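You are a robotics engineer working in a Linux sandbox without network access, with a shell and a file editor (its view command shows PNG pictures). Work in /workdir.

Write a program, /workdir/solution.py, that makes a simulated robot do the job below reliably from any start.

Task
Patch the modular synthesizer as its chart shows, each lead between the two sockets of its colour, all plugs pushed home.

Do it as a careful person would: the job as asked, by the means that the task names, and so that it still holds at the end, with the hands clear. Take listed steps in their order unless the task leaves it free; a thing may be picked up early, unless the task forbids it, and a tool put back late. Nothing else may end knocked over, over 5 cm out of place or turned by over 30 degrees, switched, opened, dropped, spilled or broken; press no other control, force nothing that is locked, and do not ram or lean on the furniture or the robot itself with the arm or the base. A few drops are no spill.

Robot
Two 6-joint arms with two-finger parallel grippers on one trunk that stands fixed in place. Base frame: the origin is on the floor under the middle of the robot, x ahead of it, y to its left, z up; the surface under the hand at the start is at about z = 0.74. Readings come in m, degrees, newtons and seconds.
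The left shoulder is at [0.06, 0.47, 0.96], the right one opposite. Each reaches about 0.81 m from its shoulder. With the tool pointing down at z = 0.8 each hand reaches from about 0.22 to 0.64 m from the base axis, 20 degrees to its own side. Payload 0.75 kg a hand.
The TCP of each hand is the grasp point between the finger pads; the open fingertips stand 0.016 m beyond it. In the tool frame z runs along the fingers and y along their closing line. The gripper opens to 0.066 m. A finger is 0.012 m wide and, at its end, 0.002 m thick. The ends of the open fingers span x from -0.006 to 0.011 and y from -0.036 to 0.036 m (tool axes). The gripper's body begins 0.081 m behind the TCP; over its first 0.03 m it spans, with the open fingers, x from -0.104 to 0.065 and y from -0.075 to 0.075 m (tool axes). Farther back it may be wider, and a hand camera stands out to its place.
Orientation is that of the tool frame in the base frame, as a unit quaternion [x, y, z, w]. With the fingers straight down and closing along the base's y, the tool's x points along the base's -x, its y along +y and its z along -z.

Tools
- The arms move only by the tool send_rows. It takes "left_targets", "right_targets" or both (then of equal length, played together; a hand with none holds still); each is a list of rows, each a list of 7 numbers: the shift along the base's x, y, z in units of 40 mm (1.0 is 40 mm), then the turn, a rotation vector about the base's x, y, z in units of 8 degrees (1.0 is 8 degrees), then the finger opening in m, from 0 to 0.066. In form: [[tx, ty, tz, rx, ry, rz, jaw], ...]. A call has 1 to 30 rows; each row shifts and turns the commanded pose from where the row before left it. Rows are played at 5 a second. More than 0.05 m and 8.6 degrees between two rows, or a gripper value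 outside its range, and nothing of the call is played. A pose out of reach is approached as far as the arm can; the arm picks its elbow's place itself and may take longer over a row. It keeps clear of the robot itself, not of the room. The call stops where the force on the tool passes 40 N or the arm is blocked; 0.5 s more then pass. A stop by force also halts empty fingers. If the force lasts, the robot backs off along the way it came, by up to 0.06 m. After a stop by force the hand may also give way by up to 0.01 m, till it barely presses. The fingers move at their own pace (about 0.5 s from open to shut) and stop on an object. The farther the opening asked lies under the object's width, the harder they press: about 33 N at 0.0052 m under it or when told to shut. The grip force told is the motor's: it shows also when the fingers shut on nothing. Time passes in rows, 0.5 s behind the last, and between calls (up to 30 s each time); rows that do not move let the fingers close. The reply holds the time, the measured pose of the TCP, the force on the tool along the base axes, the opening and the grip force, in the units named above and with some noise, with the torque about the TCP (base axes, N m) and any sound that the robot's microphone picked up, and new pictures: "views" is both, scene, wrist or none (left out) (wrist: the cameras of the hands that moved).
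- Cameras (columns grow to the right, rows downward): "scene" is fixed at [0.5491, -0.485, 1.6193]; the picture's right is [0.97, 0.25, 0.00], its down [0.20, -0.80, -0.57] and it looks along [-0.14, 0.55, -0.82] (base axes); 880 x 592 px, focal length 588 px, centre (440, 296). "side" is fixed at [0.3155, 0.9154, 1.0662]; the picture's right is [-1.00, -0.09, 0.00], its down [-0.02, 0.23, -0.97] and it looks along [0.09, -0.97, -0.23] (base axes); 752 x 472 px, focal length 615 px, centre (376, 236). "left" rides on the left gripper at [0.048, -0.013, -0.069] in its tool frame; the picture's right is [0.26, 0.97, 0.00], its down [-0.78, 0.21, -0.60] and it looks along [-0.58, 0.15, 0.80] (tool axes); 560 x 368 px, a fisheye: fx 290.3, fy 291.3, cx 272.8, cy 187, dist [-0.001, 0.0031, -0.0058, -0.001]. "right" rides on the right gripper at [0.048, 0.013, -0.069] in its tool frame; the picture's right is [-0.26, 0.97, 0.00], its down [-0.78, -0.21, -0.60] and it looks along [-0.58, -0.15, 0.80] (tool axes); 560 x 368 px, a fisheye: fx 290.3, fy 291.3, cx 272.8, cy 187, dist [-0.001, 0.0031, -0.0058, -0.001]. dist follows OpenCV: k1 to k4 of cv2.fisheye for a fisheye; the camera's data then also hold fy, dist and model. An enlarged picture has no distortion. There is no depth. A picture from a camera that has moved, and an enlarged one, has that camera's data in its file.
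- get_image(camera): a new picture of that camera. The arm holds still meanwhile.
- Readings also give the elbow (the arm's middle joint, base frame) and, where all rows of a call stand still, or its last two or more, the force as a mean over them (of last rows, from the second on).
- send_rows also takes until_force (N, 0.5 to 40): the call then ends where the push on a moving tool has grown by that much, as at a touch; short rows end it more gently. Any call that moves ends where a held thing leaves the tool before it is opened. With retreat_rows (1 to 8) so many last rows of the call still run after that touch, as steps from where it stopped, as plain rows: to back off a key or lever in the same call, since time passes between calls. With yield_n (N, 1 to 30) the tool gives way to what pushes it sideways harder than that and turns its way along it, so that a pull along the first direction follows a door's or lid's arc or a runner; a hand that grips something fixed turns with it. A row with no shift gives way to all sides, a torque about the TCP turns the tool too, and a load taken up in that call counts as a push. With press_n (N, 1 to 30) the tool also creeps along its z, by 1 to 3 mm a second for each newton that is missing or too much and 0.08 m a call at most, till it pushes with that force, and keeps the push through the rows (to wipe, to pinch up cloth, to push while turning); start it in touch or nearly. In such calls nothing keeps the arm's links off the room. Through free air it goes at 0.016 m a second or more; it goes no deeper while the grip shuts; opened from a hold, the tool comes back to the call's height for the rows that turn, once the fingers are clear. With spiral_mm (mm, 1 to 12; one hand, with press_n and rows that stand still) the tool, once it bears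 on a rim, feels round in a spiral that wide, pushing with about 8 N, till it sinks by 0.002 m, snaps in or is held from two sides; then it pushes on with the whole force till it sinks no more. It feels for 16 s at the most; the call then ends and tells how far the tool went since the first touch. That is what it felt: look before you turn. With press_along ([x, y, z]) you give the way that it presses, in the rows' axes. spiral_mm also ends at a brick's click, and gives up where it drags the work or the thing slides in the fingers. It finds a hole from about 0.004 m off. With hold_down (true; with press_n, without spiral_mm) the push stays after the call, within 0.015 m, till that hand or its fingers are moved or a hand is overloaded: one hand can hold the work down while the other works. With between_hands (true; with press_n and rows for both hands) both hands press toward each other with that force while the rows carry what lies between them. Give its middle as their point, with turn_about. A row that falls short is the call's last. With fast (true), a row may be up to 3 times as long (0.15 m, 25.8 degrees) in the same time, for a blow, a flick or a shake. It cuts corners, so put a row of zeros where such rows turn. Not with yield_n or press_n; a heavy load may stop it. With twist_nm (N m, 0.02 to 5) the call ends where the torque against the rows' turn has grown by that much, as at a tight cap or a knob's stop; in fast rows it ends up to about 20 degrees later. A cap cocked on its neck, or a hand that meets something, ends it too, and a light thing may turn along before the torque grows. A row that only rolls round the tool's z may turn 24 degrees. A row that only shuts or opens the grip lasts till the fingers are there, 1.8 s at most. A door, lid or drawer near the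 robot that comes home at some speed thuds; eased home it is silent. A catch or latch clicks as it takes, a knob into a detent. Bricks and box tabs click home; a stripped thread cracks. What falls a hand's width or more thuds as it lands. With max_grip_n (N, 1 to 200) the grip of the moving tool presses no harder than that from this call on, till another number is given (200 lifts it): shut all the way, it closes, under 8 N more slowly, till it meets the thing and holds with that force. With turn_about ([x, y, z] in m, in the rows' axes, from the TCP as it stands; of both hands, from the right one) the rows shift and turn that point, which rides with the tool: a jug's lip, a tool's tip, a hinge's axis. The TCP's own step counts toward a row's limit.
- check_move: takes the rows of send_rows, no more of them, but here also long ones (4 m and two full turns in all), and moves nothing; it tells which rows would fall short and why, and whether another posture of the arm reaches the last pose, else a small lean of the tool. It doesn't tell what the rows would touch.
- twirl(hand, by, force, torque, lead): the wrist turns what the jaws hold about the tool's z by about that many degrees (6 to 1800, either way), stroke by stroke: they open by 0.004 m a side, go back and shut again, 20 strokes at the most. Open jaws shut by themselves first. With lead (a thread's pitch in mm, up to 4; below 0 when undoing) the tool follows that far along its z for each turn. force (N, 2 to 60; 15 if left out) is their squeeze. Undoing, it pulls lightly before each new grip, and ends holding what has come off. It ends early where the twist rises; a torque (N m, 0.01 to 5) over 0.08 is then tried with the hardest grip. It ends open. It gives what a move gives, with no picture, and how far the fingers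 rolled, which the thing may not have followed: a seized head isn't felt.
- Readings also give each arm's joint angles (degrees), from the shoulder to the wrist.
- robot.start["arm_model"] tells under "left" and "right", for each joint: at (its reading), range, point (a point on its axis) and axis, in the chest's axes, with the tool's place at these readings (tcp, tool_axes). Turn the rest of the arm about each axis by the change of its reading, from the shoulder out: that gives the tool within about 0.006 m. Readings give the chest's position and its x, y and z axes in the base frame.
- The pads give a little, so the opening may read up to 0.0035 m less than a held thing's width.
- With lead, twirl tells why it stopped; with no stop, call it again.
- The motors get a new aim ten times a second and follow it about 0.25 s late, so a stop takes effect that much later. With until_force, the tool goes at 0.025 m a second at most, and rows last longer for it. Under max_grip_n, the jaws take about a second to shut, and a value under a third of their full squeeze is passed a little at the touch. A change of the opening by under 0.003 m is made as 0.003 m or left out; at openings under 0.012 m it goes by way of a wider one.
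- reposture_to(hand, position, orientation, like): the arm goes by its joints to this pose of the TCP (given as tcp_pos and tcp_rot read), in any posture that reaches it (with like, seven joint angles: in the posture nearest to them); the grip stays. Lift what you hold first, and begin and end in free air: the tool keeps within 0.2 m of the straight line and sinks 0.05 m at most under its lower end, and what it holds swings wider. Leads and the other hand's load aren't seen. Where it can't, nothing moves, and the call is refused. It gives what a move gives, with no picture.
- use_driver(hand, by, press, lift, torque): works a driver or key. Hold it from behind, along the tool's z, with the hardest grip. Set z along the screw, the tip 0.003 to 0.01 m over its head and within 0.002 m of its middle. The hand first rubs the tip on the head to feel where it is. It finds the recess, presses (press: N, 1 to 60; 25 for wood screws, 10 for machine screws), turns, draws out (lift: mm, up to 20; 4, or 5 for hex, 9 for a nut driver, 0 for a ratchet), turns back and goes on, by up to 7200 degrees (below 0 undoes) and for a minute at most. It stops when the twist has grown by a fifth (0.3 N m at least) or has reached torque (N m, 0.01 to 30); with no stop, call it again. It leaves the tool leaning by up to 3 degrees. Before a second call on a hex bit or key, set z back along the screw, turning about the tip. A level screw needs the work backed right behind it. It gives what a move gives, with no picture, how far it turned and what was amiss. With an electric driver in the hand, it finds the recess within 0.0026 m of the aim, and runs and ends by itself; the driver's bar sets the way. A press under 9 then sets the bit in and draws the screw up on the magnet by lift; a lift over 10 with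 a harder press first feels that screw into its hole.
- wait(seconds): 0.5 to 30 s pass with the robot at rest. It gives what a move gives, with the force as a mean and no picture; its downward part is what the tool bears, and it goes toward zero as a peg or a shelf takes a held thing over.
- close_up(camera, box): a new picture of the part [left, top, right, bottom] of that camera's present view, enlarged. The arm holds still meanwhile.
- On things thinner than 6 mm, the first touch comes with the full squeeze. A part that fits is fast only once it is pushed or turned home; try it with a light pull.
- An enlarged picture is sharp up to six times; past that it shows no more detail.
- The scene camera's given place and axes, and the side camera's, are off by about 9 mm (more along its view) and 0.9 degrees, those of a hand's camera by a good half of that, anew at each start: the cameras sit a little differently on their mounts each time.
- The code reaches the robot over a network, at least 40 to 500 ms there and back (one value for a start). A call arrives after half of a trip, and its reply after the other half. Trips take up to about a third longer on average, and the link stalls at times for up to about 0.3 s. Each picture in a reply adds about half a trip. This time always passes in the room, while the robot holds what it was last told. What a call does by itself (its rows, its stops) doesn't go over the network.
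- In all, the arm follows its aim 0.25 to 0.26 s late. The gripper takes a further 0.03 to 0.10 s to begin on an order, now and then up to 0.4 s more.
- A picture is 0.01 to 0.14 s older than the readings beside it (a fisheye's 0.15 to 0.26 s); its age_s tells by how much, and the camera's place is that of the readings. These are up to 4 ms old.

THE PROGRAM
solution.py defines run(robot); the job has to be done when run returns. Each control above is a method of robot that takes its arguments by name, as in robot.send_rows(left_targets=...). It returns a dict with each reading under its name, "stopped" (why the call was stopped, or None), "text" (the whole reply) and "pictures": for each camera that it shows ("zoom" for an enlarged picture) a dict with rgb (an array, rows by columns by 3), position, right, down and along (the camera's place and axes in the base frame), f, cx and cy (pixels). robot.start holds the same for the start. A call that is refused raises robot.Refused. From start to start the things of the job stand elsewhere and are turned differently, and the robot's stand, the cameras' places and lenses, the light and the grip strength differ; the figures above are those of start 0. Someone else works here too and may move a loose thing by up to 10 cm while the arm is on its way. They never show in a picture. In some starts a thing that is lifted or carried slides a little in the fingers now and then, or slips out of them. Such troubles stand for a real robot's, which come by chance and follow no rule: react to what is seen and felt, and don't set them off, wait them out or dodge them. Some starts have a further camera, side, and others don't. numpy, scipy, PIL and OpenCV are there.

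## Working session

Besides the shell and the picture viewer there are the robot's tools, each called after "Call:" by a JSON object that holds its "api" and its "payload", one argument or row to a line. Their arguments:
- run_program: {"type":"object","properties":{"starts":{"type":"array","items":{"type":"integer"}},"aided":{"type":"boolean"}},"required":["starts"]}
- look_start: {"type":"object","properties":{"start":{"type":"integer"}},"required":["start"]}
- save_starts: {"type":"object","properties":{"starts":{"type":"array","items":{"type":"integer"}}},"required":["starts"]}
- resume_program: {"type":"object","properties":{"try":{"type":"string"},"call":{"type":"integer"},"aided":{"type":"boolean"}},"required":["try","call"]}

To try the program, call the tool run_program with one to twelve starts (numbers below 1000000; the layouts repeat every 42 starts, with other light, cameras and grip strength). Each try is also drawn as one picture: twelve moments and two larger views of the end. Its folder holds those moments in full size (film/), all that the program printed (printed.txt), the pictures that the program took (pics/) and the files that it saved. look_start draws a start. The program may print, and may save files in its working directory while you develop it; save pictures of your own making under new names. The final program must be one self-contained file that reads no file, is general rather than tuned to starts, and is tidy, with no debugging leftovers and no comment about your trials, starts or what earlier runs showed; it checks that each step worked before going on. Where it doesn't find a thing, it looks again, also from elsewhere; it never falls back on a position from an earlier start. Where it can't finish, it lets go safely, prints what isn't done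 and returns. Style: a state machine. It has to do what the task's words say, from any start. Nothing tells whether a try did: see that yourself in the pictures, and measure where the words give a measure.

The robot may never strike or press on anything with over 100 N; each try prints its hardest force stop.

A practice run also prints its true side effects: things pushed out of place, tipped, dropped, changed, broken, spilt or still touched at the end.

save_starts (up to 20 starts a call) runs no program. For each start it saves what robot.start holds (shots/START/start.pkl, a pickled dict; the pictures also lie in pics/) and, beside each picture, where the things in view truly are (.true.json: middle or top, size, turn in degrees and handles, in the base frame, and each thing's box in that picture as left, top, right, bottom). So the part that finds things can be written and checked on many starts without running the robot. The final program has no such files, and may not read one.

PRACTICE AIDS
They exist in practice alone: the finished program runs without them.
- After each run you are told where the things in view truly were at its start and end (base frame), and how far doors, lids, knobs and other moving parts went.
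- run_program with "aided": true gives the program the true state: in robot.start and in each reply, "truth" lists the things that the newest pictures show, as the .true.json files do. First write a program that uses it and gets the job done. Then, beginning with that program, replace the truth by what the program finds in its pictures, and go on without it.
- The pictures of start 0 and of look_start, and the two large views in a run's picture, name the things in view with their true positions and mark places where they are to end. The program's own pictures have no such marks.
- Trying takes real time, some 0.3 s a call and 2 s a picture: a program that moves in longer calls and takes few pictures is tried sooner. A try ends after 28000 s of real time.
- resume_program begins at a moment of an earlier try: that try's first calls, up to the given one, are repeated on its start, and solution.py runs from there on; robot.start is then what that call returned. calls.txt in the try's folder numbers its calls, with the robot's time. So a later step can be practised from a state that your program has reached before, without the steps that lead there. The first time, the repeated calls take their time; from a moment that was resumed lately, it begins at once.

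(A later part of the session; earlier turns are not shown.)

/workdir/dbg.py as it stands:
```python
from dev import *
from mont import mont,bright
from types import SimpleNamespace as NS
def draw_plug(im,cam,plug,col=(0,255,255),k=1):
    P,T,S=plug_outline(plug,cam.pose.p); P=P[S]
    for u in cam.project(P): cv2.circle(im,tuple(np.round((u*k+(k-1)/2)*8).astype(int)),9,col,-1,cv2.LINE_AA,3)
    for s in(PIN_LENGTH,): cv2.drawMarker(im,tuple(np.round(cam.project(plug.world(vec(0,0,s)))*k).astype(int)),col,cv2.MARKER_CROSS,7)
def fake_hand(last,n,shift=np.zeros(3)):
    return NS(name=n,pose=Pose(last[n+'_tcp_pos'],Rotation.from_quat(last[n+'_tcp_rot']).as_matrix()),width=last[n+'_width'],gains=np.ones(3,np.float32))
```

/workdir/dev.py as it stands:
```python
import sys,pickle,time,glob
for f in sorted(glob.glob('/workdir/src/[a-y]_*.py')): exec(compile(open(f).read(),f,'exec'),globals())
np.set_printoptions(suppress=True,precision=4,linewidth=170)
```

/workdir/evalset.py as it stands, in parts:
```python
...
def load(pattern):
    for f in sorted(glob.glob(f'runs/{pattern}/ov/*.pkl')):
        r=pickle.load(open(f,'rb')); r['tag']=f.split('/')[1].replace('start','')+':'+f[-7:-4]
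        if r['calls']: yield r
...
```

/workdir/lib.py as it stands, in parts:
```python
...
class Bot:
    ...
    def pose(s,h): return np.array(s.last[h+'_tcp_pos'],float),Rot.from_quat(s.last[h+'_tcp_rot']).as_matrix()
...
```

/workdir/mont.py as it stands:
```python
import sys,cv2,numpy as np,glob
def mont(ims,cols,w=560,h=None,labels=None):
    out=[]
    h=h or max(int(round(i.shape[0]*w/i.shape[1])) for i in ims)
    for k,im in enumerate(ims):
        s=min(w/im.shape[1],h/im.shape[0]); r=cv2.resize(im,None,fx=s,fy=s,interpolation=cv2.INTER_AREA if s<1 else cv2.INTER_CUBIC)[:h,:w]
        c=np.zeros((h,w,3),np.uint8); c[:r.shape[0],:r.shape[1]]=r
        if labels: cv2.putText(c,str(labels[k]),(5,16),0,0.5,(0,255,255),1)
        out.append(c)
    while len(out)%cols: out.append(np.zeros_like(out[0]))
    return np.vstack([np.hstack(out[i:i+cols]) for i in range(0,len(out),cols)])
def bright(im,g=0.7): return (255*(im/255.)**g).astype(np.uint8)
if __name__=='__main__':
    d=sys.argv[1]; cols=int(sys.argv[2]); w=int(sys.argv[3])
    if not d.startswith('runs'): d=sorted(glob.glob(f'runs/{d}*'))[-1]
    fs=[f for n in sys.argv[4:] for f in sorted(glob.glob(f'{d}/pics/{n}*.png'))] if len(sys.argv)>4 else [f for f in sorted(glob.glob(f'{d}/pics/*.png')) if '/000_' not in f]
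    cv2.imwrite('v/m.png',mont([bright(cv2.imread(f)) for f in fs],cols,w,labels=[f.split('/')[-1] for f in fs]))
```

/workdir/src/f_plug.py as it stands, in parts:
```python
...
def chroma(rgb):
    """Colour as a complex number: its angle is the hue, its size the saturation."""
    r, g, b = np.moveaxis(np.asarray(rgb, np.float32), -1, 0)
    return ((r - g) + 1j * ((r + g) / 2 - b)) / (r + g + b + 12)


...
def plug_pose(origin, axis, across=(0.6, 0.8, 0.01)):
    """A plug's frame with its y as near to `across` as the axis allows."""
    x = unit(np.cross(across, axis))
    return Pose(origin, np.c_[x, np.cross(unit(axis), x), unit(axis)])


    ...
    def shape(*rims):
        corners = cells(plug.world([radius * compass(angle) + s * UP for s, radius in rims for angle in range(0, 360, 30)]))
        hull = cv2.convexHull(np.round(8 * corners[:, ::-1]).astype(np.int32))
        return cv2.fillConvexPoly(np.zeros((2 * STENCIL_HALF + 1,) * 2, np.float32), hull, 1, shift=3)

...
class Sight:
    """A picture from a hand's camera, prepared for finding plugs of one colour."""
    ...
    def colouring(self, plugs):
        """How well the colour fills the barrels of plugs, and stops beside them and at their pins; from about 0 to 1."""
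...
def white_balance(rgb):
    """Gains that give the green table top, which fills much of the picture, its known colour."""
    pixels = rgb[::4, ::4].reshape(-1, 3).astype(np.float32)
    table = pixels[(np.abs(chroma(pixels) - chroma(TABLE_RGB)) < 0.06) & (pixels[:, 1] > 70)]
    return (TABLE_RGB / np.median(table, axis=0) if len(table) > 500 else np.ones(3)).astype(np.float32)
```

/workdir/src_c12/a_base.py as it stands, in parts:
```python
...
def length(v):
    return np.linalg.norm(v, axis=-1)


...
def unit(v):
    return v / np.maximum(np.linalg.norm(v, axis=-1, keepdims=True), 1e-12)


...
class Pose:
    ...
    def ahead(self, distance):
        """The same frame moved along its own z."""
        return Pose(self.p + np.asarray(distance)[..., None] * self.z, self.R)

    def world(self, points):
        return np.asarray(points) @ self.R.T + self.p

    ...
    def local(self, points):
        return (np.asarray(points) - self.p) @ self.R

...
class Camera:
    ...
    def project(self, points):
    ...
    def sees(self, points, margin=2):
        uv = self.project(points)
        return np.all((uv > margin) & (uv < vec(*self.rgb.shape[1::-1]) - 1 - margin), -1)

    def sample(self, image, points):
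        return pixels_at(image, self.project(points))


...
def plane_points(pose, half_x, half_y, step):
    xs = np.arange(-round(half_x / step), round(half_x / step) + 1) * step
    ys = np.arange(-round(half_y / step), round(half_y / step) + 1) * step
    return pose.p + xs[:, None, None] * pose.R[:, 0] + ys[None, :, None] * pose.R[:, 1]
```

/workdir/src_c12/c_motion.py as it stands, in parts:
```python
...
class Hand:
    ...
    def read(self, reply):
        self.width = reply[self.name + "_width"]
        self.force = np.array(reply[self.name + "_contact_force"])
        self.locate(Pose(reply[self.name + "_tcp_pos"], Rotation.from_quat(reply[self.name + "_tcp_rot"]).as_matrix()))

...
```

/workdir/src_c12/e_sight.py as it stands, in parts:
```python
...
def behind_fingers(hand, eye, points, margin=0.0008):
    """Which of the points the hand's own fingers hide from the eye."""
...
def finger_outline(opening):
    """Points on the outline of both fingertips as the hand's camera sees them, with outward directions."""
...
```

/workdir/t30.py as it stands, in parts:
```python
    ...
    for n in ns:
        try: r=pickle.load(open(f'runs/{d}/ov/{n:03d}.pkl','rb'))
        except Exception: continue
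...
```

View /workdir/v/m.png

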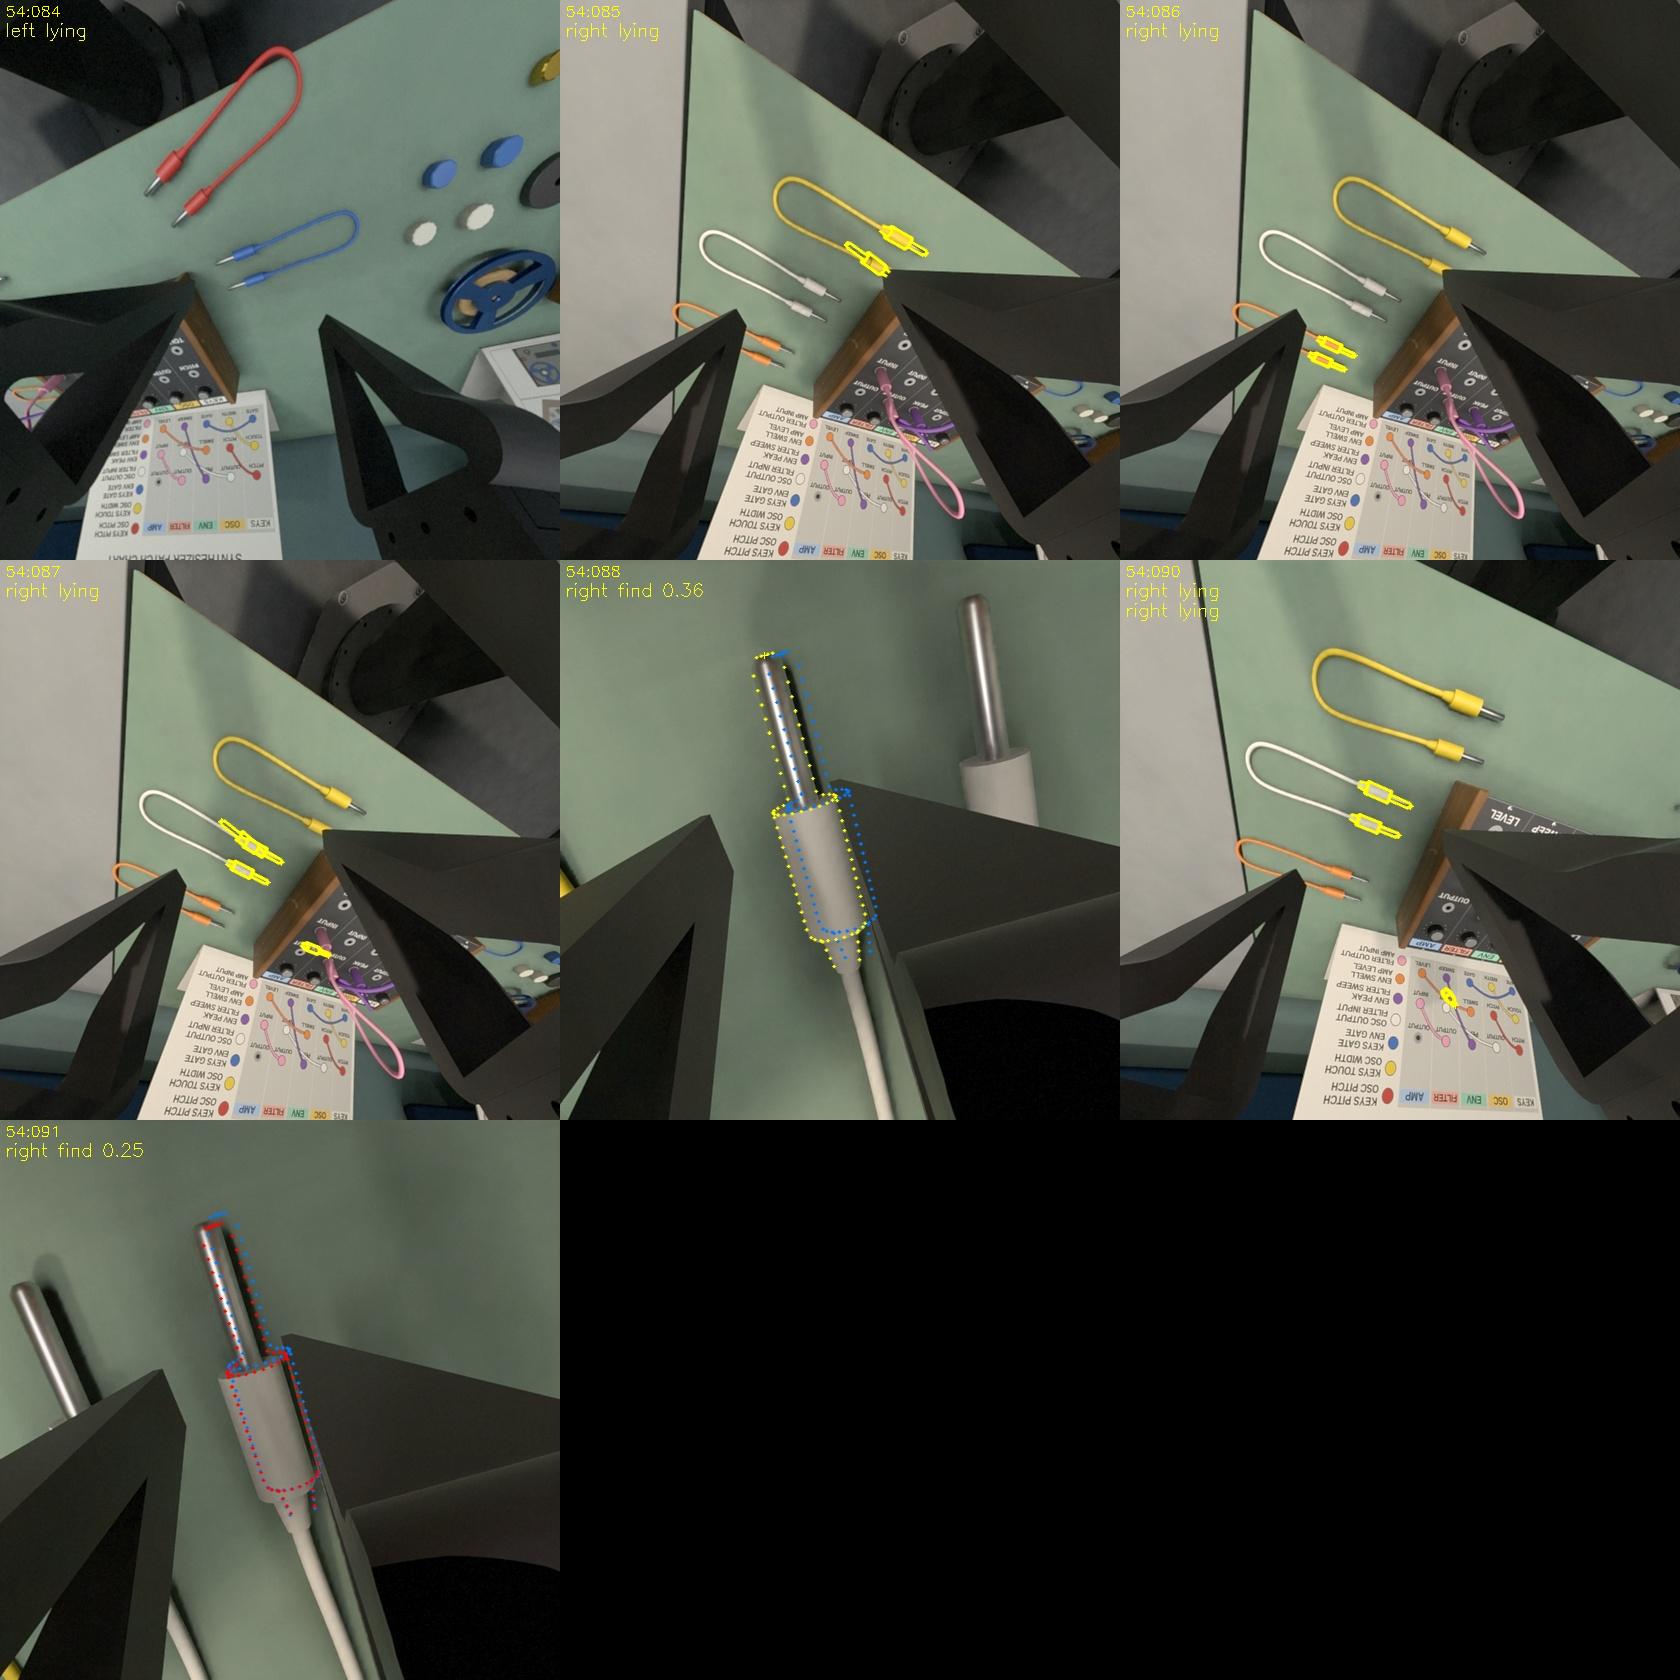

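```bash
cd /workdir && cat src/e_sight.py && cat t65.py && cat devlog.py
```

```text
# Finger shape in the tool frame; widths and thickness grow with the distance from the tip.
FINGER_X, FINGER_TIP = 0.003, 0.016
FINGER_HALF, FINGER_FLARE = 0.005, 0.218
FINGER_THICK, FINGER_WEDGE, FINGER_SPLAY = 0.0013, 0.413, 0.042


def behind_fingers(hand, eye, points, margin=0.0008):
    """Which of the points the hand's own fingers hide from the eye."""
    start, ends = hand.pose.local(eye), hand.pose.local(points)
    half, inner = FINGER_HALF + FINGER_FLARE * FINGER_TIP + margin, hand.width / 2
    hidden = np.zeros(ends.shape[:-1], bool)
    for side in (1, -1):
        normals = np.array([(0, -side, 0), (0, side, FINGER_WEDGE), (1, 0, FINGER_FLARE), (-1, 0, FINGER_FLARE), (0, 0, 1)])
        limits = vec(margin - inner, inner + FINGER_THICK + FINGER_WEDGE * FINGER_TIP + margin,
                     half + FINGER_X, half - FINGER_X, FINGER_TIP + margin)
        rates = (ends - start) @ normals.T + 1e-12
        crossings = (limits - normals @ start) / rates
        enter = np.where(rates < 0, crossings, 0).max(-1)
        hidden |= enter < np.minimum(np.where(rates > 0, crossings, 1).min(-1), 0.985)
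    return hidden


class Edges:
    """The edges in a picture, and the means to lay a model's outline on them."""

    def __init__(self, camera):
        self.camera = camera
        image = cv2.GaussianBlur(np.sqrt(camera.rgb.astype(np.float32) + 6), (0, 0), 0.9)
        slope = (cv2.Sobel(image, -1, 1, 0) + 1j * cv2.Sobel(image, -1, 0, 1)) / 8
        square = (slope ** 2).mean(2)
        self.squares = cv2.GaussianBlur(np.dstack([square.real, square.imag]).astype(np.float32), (0, 0), 0.7)
        self.grain = max(0.02, 1.5 * float(np.median(np.sqrt(length(self.squares)))))

    def pull(self, axes, points, tangents, shown, pivot, stiffness, so_far, reach):
        """One step that lays outlines on their likeliest edges within `reach` pixels, and each point's support.

        The step is a shift and a turn about the pivot, in the given axes; the outlines may be many.
        """
        uv = self.camera.project(points)
        along = self.camera.project(points + 1e-4 * tangents) - uv
        normal = unit(along[..., ::-1] * (1, -1))
        steps = np.arange(-reach - 1, reach + 2)
        squares = pixels_at(self.squares, uv[..., None, :] + normal[..., None, :] * steps[:, None])
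        doubled = np.stack([normal[..., 0] ** 2 - normal[..., 1] ** 2, 2 * normal[..., 0] * normal[..., 1]], -1)
        strength = np.sqrt(over(3 * (squares * doubled[..., None, :]).sum(-1) - 2 * length(squares)))
        before, middle, after = strength[..., :-2], strength[..., 1:-1], strength[..., 2:]
        places = steps[1:-1] + np.clip(0.5 * (before - after) / np.minimum(before - 2 * middle + after, -1e-6), -0.5, 0.5)
        weights = ((middle > before) & (middle >= after) & np.asarray(shown)[..., None]) * over(1 - self.grain / (middle + 1e-9)) ** 2
        axes = axes.T[:, None, None]
        motions = np.concatenate([np.broadcast_to(axes, (3, *points.shape)), np.cross(axes, points - pivot[..., None, :])])
        effects = np.moveaxis(((self.camera.project(points + 1e-5 * motions) - uv) * normal).sum(-1), 0, -1) / 1e-5
        step = np.zeros_like(so_far)
        for spread in np.maximum(np.geomspace(reach / 2, reach / 5, 3), 0.8):
            odds = weights * np.exp(-0.5 * ((places - effects @ step[..., None]) / spread) ** 2)
            total = odds.sum(-1) + 1e-9
            tug = np.swapaxes(effects * (total / (total + 0.15))[..., None], -1, -2) / (4 * spread ** 2)
            aims = (odds * places).sum(-1) / total
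            step = np.linalg.solve(tug @ effects + stiffness, tug @ aims[..., None] - stiffness @ so_far[..., None])[..., 0]
        return step, odds.max(-1)


def nudged(pose, step, pivot):
    """A pose shifted, and turned about a pivot, by a step in its own axes."""
    centre = Pose(pivot, pose.R)
    return centre @ Pose(step[..., :3], turn(step[..., 3:])) @ centre.inverse() @ pose


def finger_outline(opening):
    """Points on the outline of both fingertips as the hand's camera sees them, with outward directions."""
    def corner(side, edge, back, outer):
        thickness = FINGER_THICK + FINGER_WEDGE * back if outer else FINGER_SPLAY * back
        return vec(FINGER_X + edge * (FINGER_HALF + FINGER_FLARE * back),
                   side * (opening / 2 + thickness), FINGER_TIP - back)

    points, normals = [], []
    for side in (1, -1):
        for a, b, normal, count in (((1, 0, 0), (-1, 0, 0), (0, -side, 0), 6), ((-1, 0, 0), (-1, 0.025, 0), (0, -side, 0), 12),
                                    ((1, 0, 1), (1, 0.025, 1), (0.7, 0, 0.7), 14), ((1, 0, 0), (1, 0, 1), (0.7, 0, 0.7), 2)):
            parts = (np.arange(count)[:, None] + 0.5) / count
            points.extend(corner(side, *a) * (1 - parts) + corner(side, *b) * parts)
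            normals += [normal] * count
    return np.array(points), np.array(normals, float)


def camera_offset(views):
    """How far a hand's camera truly sits from its given place (tool frame), and how well that fits.

    Each view is a picture of the dark fingertips against the table, with the tool's pose and opening.
    """
    images = [np.log(cv2.GaussianBlur(camera.rgb.max(2).astype(np.float32), (0, 0), 0.8) + 15) for camera, _, _ in views]
    shift = np.zeros(3)
    for span, count, across in ((0.018, 25, 0.0012), (0.002, 9, 0.0005), (0.0008, 9, 0.0003), (0.0003, 7, 0.0002)):
        shifts = shift + np.array(list(itertools.product(np.linspace(-span, span, count), repeat=3)))
        merits = 0
        for image, (camera, pose, opening) in zip(images, views):
            points, normals = finger_outline(opening)
            outside, inside = (camera.sample(image, pose.world(points + k * across * normals - shifts[:, None]))
                               for k in (1, -1))
            merits = merits + np.clip(outside - inside, -0.8, 0.8).mean(1) / len(views)
        shift = shifts[merits.argmax()]
    return shift, merits.max()
import pickle,sys,time
import dev
from dbg import *
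from mont import mont
ims=[]
for n in (141,149,152,161,174):
    r=pickle.load(open(f'runs/038_start47/ov/{n:03d}.pkl','rb'))
    s=Sight(r['cam'],r['hand'],r['colour'],r['other'],r['floor'])
    name,a,k,res=r['calls'][0]; t=time.time()
    p,m=s.find(a[0],0.13,0.1,30); print(n,res[1],m,(p.p-a[0].p)*1e3,time.time()-t)
    im=bright(r['cam'].rgb[:,:,::-1]).copy(); draw_plug(im,r['cam'],p,(0,255,255)); ims.append(im)
cv2.imwrite('v/m.png',mont(ims,5,320))
"dev only: logs every plug fit with an overlay"
import dev, os, copy
from dbg import *
LOG=[]; N=[0]; T0=time.time()
def snapshot(s):
    h=s.hand; return dict(cam=copy.copy(s.camera),hand=NS(name=h.name,pose=h.pose,width=h.width,gains=h.gains,hold=h.hold))
_init=Sight.__init__
def init(s,camera,hand,colour,other=None,floor=0.0):
    _init(s,camera,hand,colour,other,floor); N[0]+=1; s.n=N[0]; s.depth=0; s.im=bright(camera.rgb[:,:,::-1]).copy(); s.colour=colour
    os.makedirs('ov',exist_ok=True); s.rec=snapshot(s)|dict(colour=colour,calls=[],n=s.n,floor=floor,other=other and NS(pose=other.pose,width=other.width)); flush(s)
def flush(s):
    cv2.imwrite(f'ov/{s.n:03d}.jpg',s.im); pickle.dump(s.rec,open(f'ov/{s.n:03d}.pkl','wb'))
Sight.__init__=init
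def wrap(name):
    f=getattr(Sight,name)
    def g(s,*a,**k):
        s.depth+=1
        try: r=f(s,*a,**k)
        finally: s.depth-=1
        if s.depth==0:
            s.rec['calls'].append((name,a,k,r))
            if a and isinstance(a[0],Pose): draw_plug(s.im,s.camera,a[0],(255,120,0))
            for p,m in (r if isinstance(r,list) else [r]): draw_plug(s.im,s.camera,p,(0,255,255) if m>0.3 else (0,0,255))
            cv2.putText(s.im,f'{s.hand.name} {name} '+('' if isinstance(r,list) else f'{r[1]:.2f}'),(5,16+20*len(s.rec['calls'])),0,0.6,(0,255,255),1); flush(s)
        return r
    setattr(Sight,name,g)
for n in('find','settle','lying'): wrap(n)
def peek(s,tag,cams=('scene','side')):
    N[0]+=1; r=s.rig.robot; ims=[]
    for c,box in(('scene',[180,40,740,560]),('side',[130,0,620,440])):
        if c in r.start['pictures'] and c in cams: ims.append(bright(r.close_up(camera=c,box=box)['pictures']['zoom']['rgb'][:,:,::-1],0.6))
    for k,im in enumerate(ims):
        im=im.copy(); cv2.putText(im,tag,(5,36),0,0.6,(0,255,255),1); os.makedirs('pk',exist_ok=True); cv2.imwrite(f'pk/{N[0]:03d}{"ab"[k]}.jpg',im)
Job.peek=peek

import atexit,glob
class Tap:
    "counts and logs the calls"
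    def __init__(s,robot,n=0): s._r=robot; s.n=n; s.start=robot.start; s.Refused=robot.Refused; s.log=[]; atexit.register(s.dump)
    def dump(s): pickle.dump(s.log,open('log.pkl','wb'))
    def __getattr__(s,name):
        f=getattr(s._r,name)
        def g(**k):
            r=f(**k); s.n+=1; s.log.append((s.n,name,k,{a:b for a,b in r.items() if a!='pictures'})); return r
        return g

def checkpoint(j,tag=''):
    r=j.rig.robot; j.rig.robot=None; os.makedirs('cp',exist_ok=True)
    pickle.dump((j,N[0],'side' in r.start['pictures'],tag,CHANCE.bit_generator.state),open(f'cp/{r.n}.pkl','wb')); j.rig.robot=r
def restore(robot,run,n):
    j,N[0],side,tag,CHANCE.bit_generator.state=pickle.load(open(sorted(glob.glob(f'/workdir/runs/{run}*/cp/{n}.pkl'))[-1],'rb'))
    j.rig.robot=Tap(robot,n); j.rig.robot.start=dict(pictures={'scene':0}|({'side':0} if side else {})); CUR[:]=[j]
    j.proud=set(j.proud); j.heard=getattr(j,'heard',set(j.room.seated)); j.pressed=getattr(j,'pressed',[]); j.unchecked=getattr(j,'unchecked',False)
    return j,getattr(j,OPT.get('state') or tag)
CUR=[]; OPT=dict(peek=(),stop=None)
def fmt(v):
    if isinstance(v,np.ndarray): return '['+' '.join(f'{a:.0f}' if abs(a)>=100 else f'{a:.2f}' if np.abs(v).max()<=1.3 else f'{a:.1f}' for a in v.ravel())+']'
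    return f'{v:.1f}' if isinstance(v,(float,np.floating)) else str(v)
def log(line):
    with open('notes.txt','a') as f: f.write(line+'\n')
def note(*a): log(f'   {N[0]:3d} '+' '.join(map(fmt,a)))
dev.note=note
dev.keep=lambda name,obj: pickle.dump(obj,open(name+'.pkl','wb'))
def step(j,state):
    name=state.__name__; r=j.rig.robot
    if name not in('decide','choose_lead'):
        checkpoint(j,name); log(f'{r.n} {name} {j.lead.colour if j.lead else ""} t={max([l[3].get("clock",0) for l in r.log[-4:]],default=0):.0f} real={time.time()-T0:.0f}')
    if OPT['stop'] and OPT['stop'](j,name): return None
    try: nxt=state()
    except Setback as e:
        log(f'!! {r.n} {name}: {e}'); peek(j,f'{r.n} {name} !'); r.dump(); raise
    if name in OPT['peek']: peek(j,f'{r.n} {name}')
    return nxt
Job.step=step
dev.DEV_CHART=[('purple',((2,0),(3,2))),('red',((0,0),(1,1))),('yellow',((0,1),(1,2))),('blue',((0,2),(2,2))),('white',((1,0),(3,1))),('orange',((2,1),(4,2))),('pink',((3,0),(4,1)))]
dev.JOB_PATIENCE=14
def main(robot,resume=None,**opt):
    OPT.update(opt)
    if resume: j,state=restore(robot,*resume)
    else: j,state=Job(Tap(robot)),None
    try: j.run(state)
    finally:
        j.rig.robot.dump(); print('seated',len(j.room.seated),'setbacks',j.setbacks)
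Lead.lifted=False; Lead.misses=0
```

```bash
cd /workdir && cat > t66.py <<'E'
import pickle,sys,time
import dev
from dbg import *
from mont import mont
ims=[]
for n in (88,91,94,97):
    r=pickle.load(open(f'runs/039_start54/ov/{n:03d}.pkl','rb'))
    s=Sight(r['cam'],r['hand'],r['colour'],r['other'],r['floor'])
    name,a,k,res=r['calls'][0]
    p=res[0]
    pts=p.ahead(np.linspace(-0.027,-0.003,4)).p
    rgb=s.camera.sample(s.rgb,pts); across=unit(np.cross(p.z,p.p-s.eye))
    print(n,res[1],'barrel',rgb.round(0).tolist(),chroma(rgb).round(3),'want',np.round(chroma(PALETTE['white']),3),'table',np.round(chroma(TABLE_RGB),3))
    for side in (1,-1):
        rgb=s.camera.sample(s.rgb,pts+side*0.012*across); print('   beside',rgb.round(0).tolist(),chroma(rgb).round(3))
    print('  colouring',s.colouring(p),'grain',s.edges.grain, r['hand'].gains, white_balance(r['cam'].rgb))
    ims.append(r['cam'].rgb[:,:,::-1].copy()); ims.append(np.dstack([(s.like*255).astype(np.uint8)]*3)); e=np.sqrt(length(s.edges.squares))/s.edges.grain
    ims.append(np.dstack([np.clip(e*40,0,255).astype(np.uint8)]*3))
cv2.imwrite('v/m.png',mont(ims,3,500))
E
python3 t66.py
```

```text
88 0.36069590794345374 barrel [[176.0, 169.0, 153.0], [187.0, 179.0, 162.0], [196.0, 188.0, 170.0], [204.0, 196.0, 179.0]] [0.015+0.037j 0.015+0.039j 0.014+0.038j 0.013+0.035j] want (0.015+0.039j) table (-0.058+0.045j)
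   beside [[69.0, 82.0, 66.0], [72.0, 86.0, 70.0], [72.0, 87.0, 70.0], [83.0, 98.0, 80.0]] [-0.056+0.041j -0.06 +0.037j -0.062+0.039j -0.056+0.038j]
   beside [[29.0, 29.0, 23.0], [31.0, 32.0, 26.0], [35.0, 37.0, 31.0], [37.0, 40.0, 32.0]] [-0.01 +0.067j -0.008+0.061j -0.019+0.049j -0.026+0.053j]
  colouring -0.0005055517 grain 0.03288777731359005 [1.3111 1.3333 1.3659] [1.5946 1.6279 1.6471]
91 0.24761011194753244 barrel [[129.0, 122.0, 109.0], [132.0, 124.0, 111.0], [139.0, 132.0, 118.0], [149.0, 142.0, 128.0]] [0.018+0.045j 0.019+0.046j 0.018+0.044j 0.017+0.041j] want (0.015+0.039j) table (-0.058+0.045j)
   beside [[63.0, 76.0, 61.0], [66.0, 77.0, 63.0], [64.0, 74.0, 60.0], [64.0, 77.0, 62.0]] [-0.057+0.041j -0.054+0.04j  -0.05 +0.044j -0.056+0.041j]
   beside [[28.0, 27.0, 22.0], [30.0, 28.0, 23.0], [30.0, 30.0, 25.0], [32.0, 33.0, 27.0]] [ 0.013+0.069j  0.019+0.068j -0.   +0.059j -0.013+0.057j]
  colouring 0.067441106 grain 0.03261057659983635 [1.3111 1.3333 1.3659] [1.6389 1.7284 1.75  ]
94 0.23361731564524718 barrel [[177.0, 169.0, 154.0], [186.0, 178.0, 161.0], [194.0, 186.0, 169.0], [199.0, 190.0, 175.0]] [0.016+0.038j 0.015+0.039j 0.014+0.038j 0.014+0.035j] want (0.015+0.039j) table (-0.058+0.045j)
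   beside [[65.0, 78.0, 62.0], [67.0, 80.0, 65.0], [67.0, 81.0, 66.0], [80.0, 93.0, 75.0]] [-0.059+0.042j -0.058+0.039j -0.06 +0.036j -0.052+0.044j]
   beside [[24.0, 25.0, 19.0], [27.0, 28.0, 22.0], [31.0, 32.0, 26.0], [35.0, 37.0, 30.0]] [-0.008+0.07j  -0.009+0.058j -0.015+0.053j -0.019+0.052j]
  colouring -0.048890278 grain 0.032928965985774994 [1.3111 1.3333 1.3659] [1.5128 1.573  1.6   ]
97 0.24683416144883527 barrel [[139.0, 132.0, 119.0], [143.0, 137.0, 123.0], [151.0, 145.0, 132.0], [164.0, 157.0, 142.0]] [0.016+0.04j  0.014+0.039j 0.014+0.038j 0.014+0.038j] want (0.015+0.039j) table (-0.058+0.045j)
   beside [[89.0, 106.0, 86.0], [89.0, 106.0, 87.0], [89.0, 105.0, 87.0], [93.0, 110.0, 90.0]] [-0.058+0.038j -0.061+0.035j -0.057+0.036j -0.057+0.04j ]
   beside [[49.0, 56.0, 44.0], [15.0, 18.0, 10.0], [15.0, 18.0, 9.0], [14.0, 16.0, 9.0]] [-0.042+0.053j -0.062+0.12j  -0.049+0.131j -0.05 +0.125j]
  colouring 0.27321273 grain 0.03266444429755211 [1.3111 1.3333 1.3659] [1.6857 1.7284 1.7231]
```

View /workdir/v/m.png

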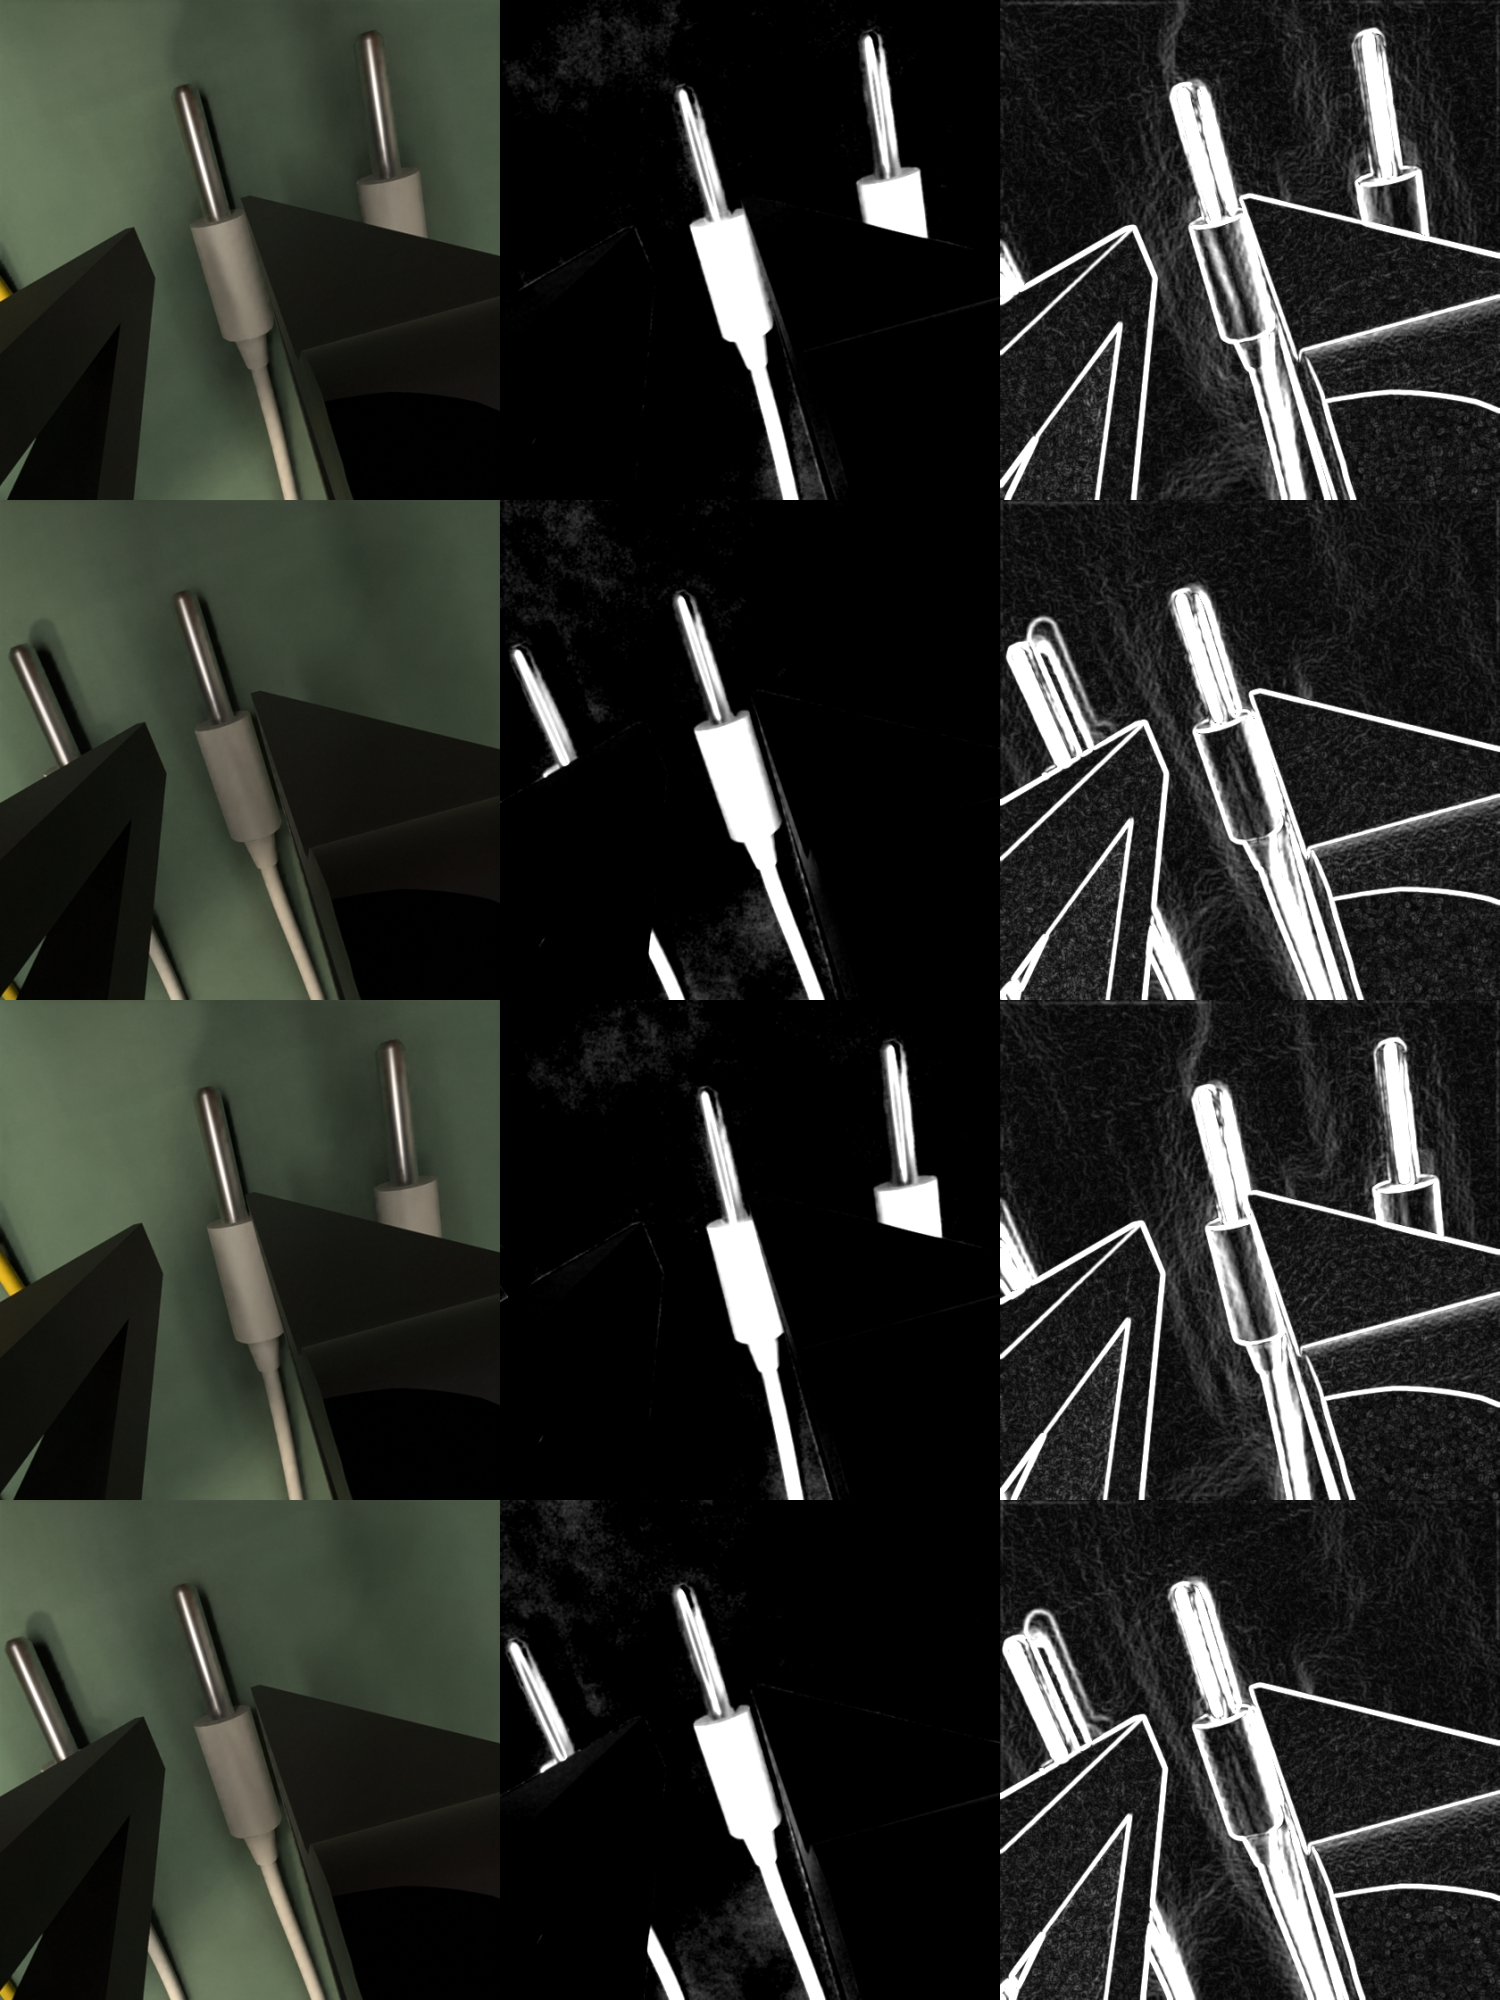

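```bash
cd /workdir && cat > t67.py <<'E'
import pickle,sys,time
import dev
from dbg import *
from mont import mont
ims=[]
for run,n in [a.split(':') for a in sys.argv[1:]]:
    r=pickle.load(open(glob.glob(f'runs/{run}/ov/{int(n):03d}.pkl')[0],'rb')) if 0 else pickle.load(open(f'runs/{run}/ov/{int(n):03d}.pkl','rb'))
    s=Sight(r['cam'],r['hand'],r['colour'],r['other'],r['floor'])
    name,a,k,res=r['calls'][0]
    p=res[0]
    im=bright(r['cam'].rgb[:,:,::-1]).copy()
    pts=plane_points(plug_pose(p.p,p.p-s.eye,p.z),0.06,0.06,0.001).reshape(-1,3)
    hid=behind_fingers(r['hand'],s.eye,pts)
    for u in r['cam'].project(pts[hid]): cv2.circle(im,tuple(int(v) for v in u),1,(0,0,255),-1)
    P,_=finger_outline(r['hand'].width)
    for u in r['cam'].project(r['hand'].pose.world(P)): cv2.circle(im,tuple(int(v) for v in u),2,(0,255,255),-1)
    print(n,r['hand'].width, r['hand'].pose.local(s.eye)*1e3)
    ims.append(im)
cv2.imwrite('v/m.png',mont(ims,3,560))
E
python3 t67.py 039_start54:88 039_start54:91 039_start54:122 039_start54:33 039_start54:12 039_start54:53; grep -h lens runs/039_start*/notes.txt
```

```text
88 0.0184 [ 40.902   16.8216 -64.3999]
91 0.0176 [ 40.902   16.8216 -64.3999]
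122 0.0252 [ 40.902   16.8216 -64.3999]
33 0.0288 [ 40.902   16.8216 -64.3999]
12 0.018 [ 50.026  -11.1684 -72.0216]
53 0.0288 [ 40.902   16.8216 -64.3999]
     0 lens [-3.2 5.2 -8.6] 0.41 [1.05 1.20 1.27]
     0 lens [-2.0 -7.9 0.1] 0.49 [1.3 1.3 1.3]
     0 lens [0.6 -4.5 -1.0] 0.49 [1.3 1.3 1.4]
     0 lens [9.1 -1.5 -3.7] 0.52 [1.17 1.18 1.23]
     0 lens [-6.1 -4.5 0.6] 0.43 [1.8 1.8 1.7]
     0 lens [-0.1 -2.4 -11.2] 0.48 [1.5 1.5 1.5]
     0 lens [2.6 1.9 -2.4] 0.39 [1.6 1.5 1.4]
     0 lens [-6.6 4.5 4.6] 0.40 [1.3 1.3 1.4]
     0 lens [-2.3 -2.4 5.2] 0.47 [1.4 1.4 1.4]
     0 lens [-4.1 0.2 10.5] 0.60 [1.3 1.3 1.2]
     0 lens [-8.7 0.2 6.6] 0.37 [1.20 1.19 1.19]
     0 lens [1.5 4.7 -5.4] 0.50 [1.23 1.23 1.20]
     0 lens [2.6 -6.5 -7.7] 0.47 [1.4 1.4 1.4]
     0 lens [0.0 0.3 -6.9] 0.37 [1.24 1.24 1.26]
     0 lens [-5.5 3.5 0.3] 0.57 [1.4 1.4 1.4]
     0 lens [1.1 -2.5 3.7] 0.55 [1.28 1.27 1.26]
     0 lens [-3.1 -1.2 8.3] 0.57 [1.6 1.6 1.6]
     0 lens [6.5 2.1 -3.1] 0.53 [1.3 1.3 1.3]
     0 lens [4.5 1.9 -5.4] 0.42 [1.28 1.24 1.24]
     0 lens [3.2 1.4 -2.3] 0.47 [0.93 0.95 0.95]
     0 lens [-4.0 4.1 2.0] 0.51 [1.4 1.4 1.5]
     0 lens [-4.3 -3.3 1.8] 0.56 [1.6 1.6 1.7]
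     0 lens [4.8 2.8 -13.6] 0.45 [1.4 1.4 1.4]
     0 lens [-2.8 -0.5 4.0] 0.46 [1.15 1.17 1.24]
```

View /workdir/v/m.png

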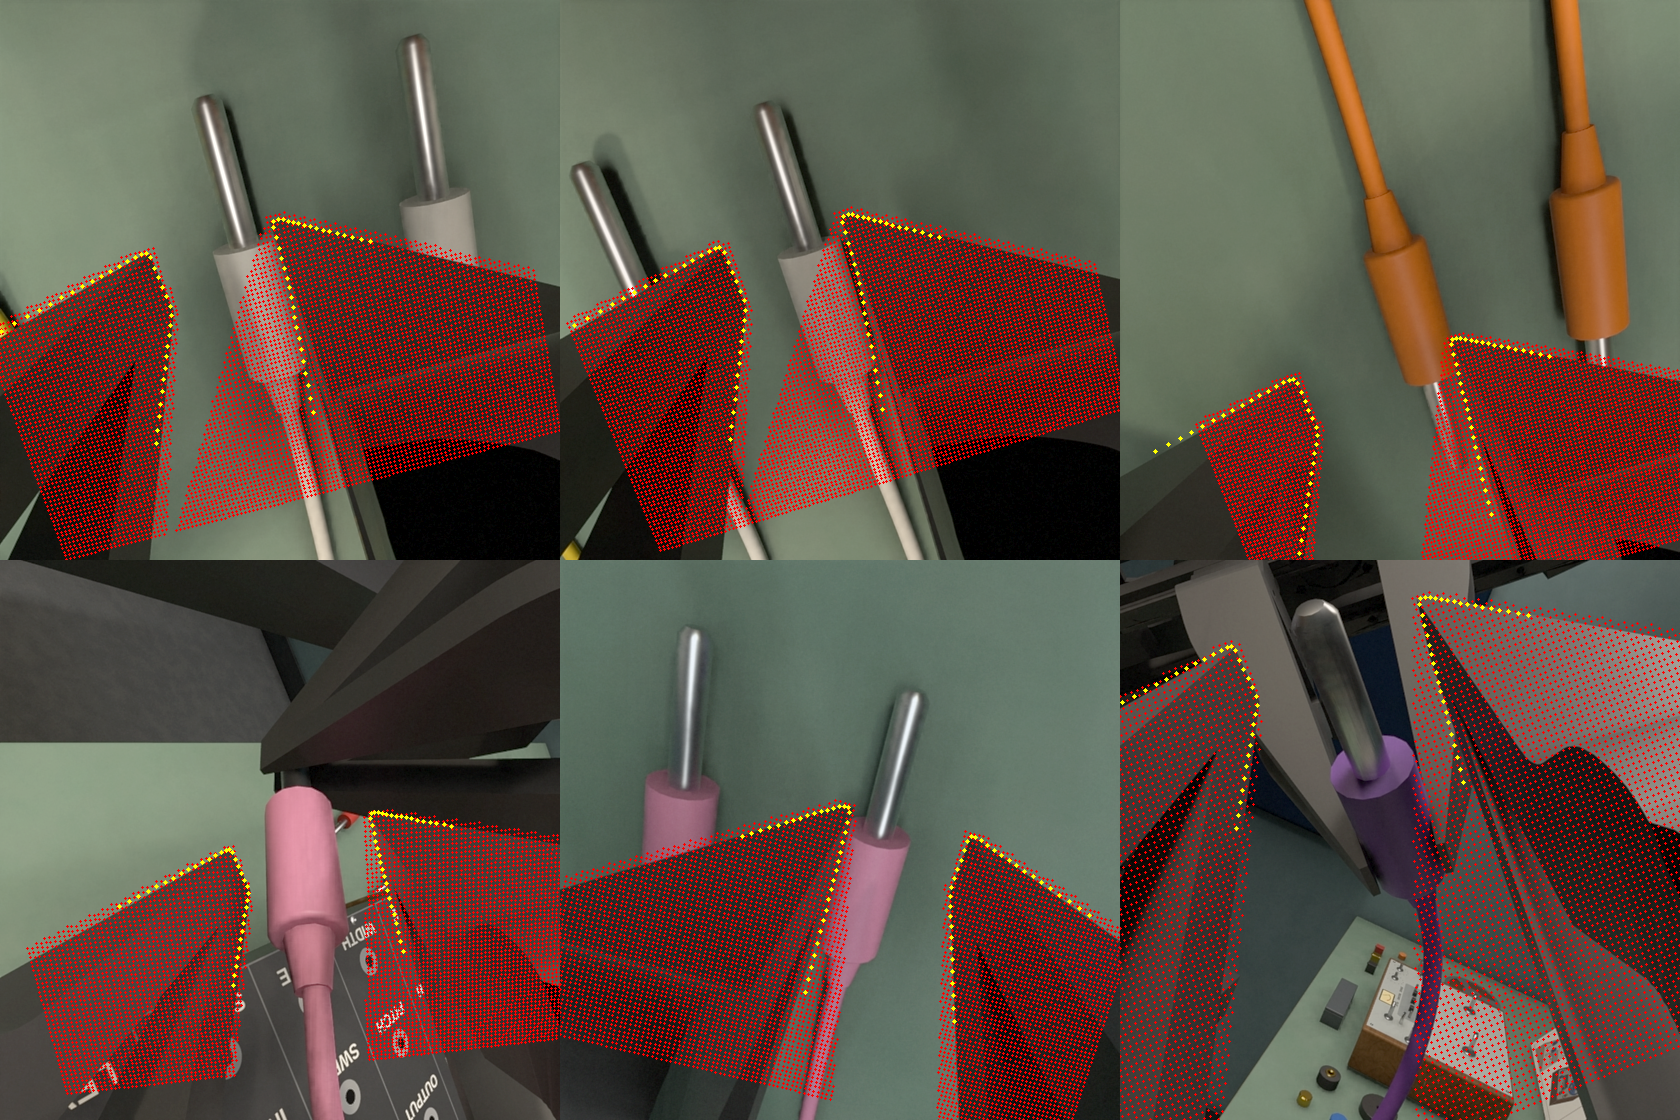

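```bash
cd /workdir && cat > t68.py <<'E'
import pickle,sys,time,glob,random
import dev
from dbg import *
from mont import mont
random.seed(1)
# collect pick pictures (table background)
recs=[]
for d in sorted(glob.glob('runs/039_start*'))+sorted(glob.glob('runs/038_start*')):
    L=open(d+'/notes.txt').read().splitlines()
    ns=[int(l.split()[0]) for l in L if ' take 55.0' in l]
    for n in ns[:7]:
        try: r=pickle.load(open(f'{d}/ov/{n:03d}.pkl','rb'))
        except Exception: continue
        recs.append(r)
print(len(recs))
def mask(hand,eye,points,splay,margin=0.0008,flare=FINGER_FLARE,start_back=0.0):
    start, ends = hand.pose.local(eye), hand.pose.local(points)
    half, inner = FINGER_HALF + flare * FINGER_TIP + margin, hand.width / 2
    hidden = np.zeros(ends.shape[:-1], bool)
    for side in (1, -1):
        normals = np.array([(0, -side, 0),(0,-side,-splay), (0, side, FINGER_WEDGE), (1, 0, flare), (-1, 0, flare), (0, 0, 1)])
        limits = vec(margin - inner,margin-inner-splay*(FINGER_TIP-start_back), inner + FINGER_THICK + FINGER_WEDGE * FINGER_TIP + margin,
                     half + FINGER_X, half - FINGER_X, FINGER_TIP + margin)
        rates = (ends - start) @ normals.T + 1e-12
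        crossings = (limits - normals @ start) / rates
        enter = np.where(rates < 0, crossings, 0).max(-1)
        hidden |= enter < np.minimum(np.where(rates > 0, crossings, 1).min(-1), 0.985)
    return hidden
data=[]
for r in recs:
    h=r['hand']; cam=r['cam']; eye=cam.pose.p
    xs,ys=np.meshgrid(np.arange(-0.12,-0.02,0.002),np.arange(-0.025,0.025,0.0005))
    pts=h.pose.world(np.stack([xs,ys,0*xs+0.06],-1)).reshape(-1,3); pts=pts[cam.sees(pts)]
    rgb=cam.sample(cam.rgb.astype(np.float32)*h.gains,pts); dark=(rgb.max(-1)<75)&(np.abs(chroma(rgb))<0.05)|(rgb.max(-1)<25)
    data.append((h,eye,pts,dark))
for splay,sb in ((0,0),(0.04,0),(0.06,0),(0.08,0),(0.1,0),(0.12,0),(0.1,0.01),(0.15,0.01),(0.15,0.02),(0.25,0.02),(0.25,0.03),(0.4,0.03)):
    over_=under=tot=0
    for h,eye,pts,dark in data:
        m=mask(h,eye,pts,splay,start_back=sb); over_+=(m&~dark).sum(); under+=(~m&dark).sum(); tot+=len(m)
    print(splay,sb,round(over_/tot*100,2),round(under/tot*100,2))
recs.sort(key=lambda r:-(abs(r['hand'].pose.local(r['cam'].pose.p)[1])-r['hand'].width/2))
ims=[]
for r in recs[:30:5]+recs[60::30][:3]:
    h=r['hand']; cam=r['cam']; eye=cam.pose.p
    im=bright(cam.rgb[:,:,::-1]).copy()
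    xs,ys=np.meshgrid(np.arange(-0.15,-0.0,0.001),np.arange(-0.05,0.05,0.001))
    pts=h.pose.world(np.stack([xs,ys,0*xs+0.06],-1)).reshape(-1,3)
    for u in cam.project(pts[mask(h,eye,pts,0.08)]): cv2.circle(im,tuple(int(v) for v in u),1,(0,0,255),-1)
    cv2.putText(im,f'{h.width*1e3:.0f} {(h.pose.local(eye)*1e3).round()}',(5,20),0,0.6,(0,255,255),1)
    ims.append(im)
cv2.imwrite('v/m.png',mont(ims,3,560))
E
python3 t68.py
```

```text
168
0 0 38.63 3.29
0.04 0 29.9 3.85
0.06 0 26.73 4.04
0.08 0 24.56 4.19
0.1 0 22.79 4.33
0.12 0 21.36 4.47
0.1 0.01 26.61 4.03
0.15 0.01 24.54 4.17
0.15 0.02 28.59 3.89
0.25 0.02 27.32 3.95
0.25 0.03 31.26 3.71
0.4 0.03 30.89 3.72
```

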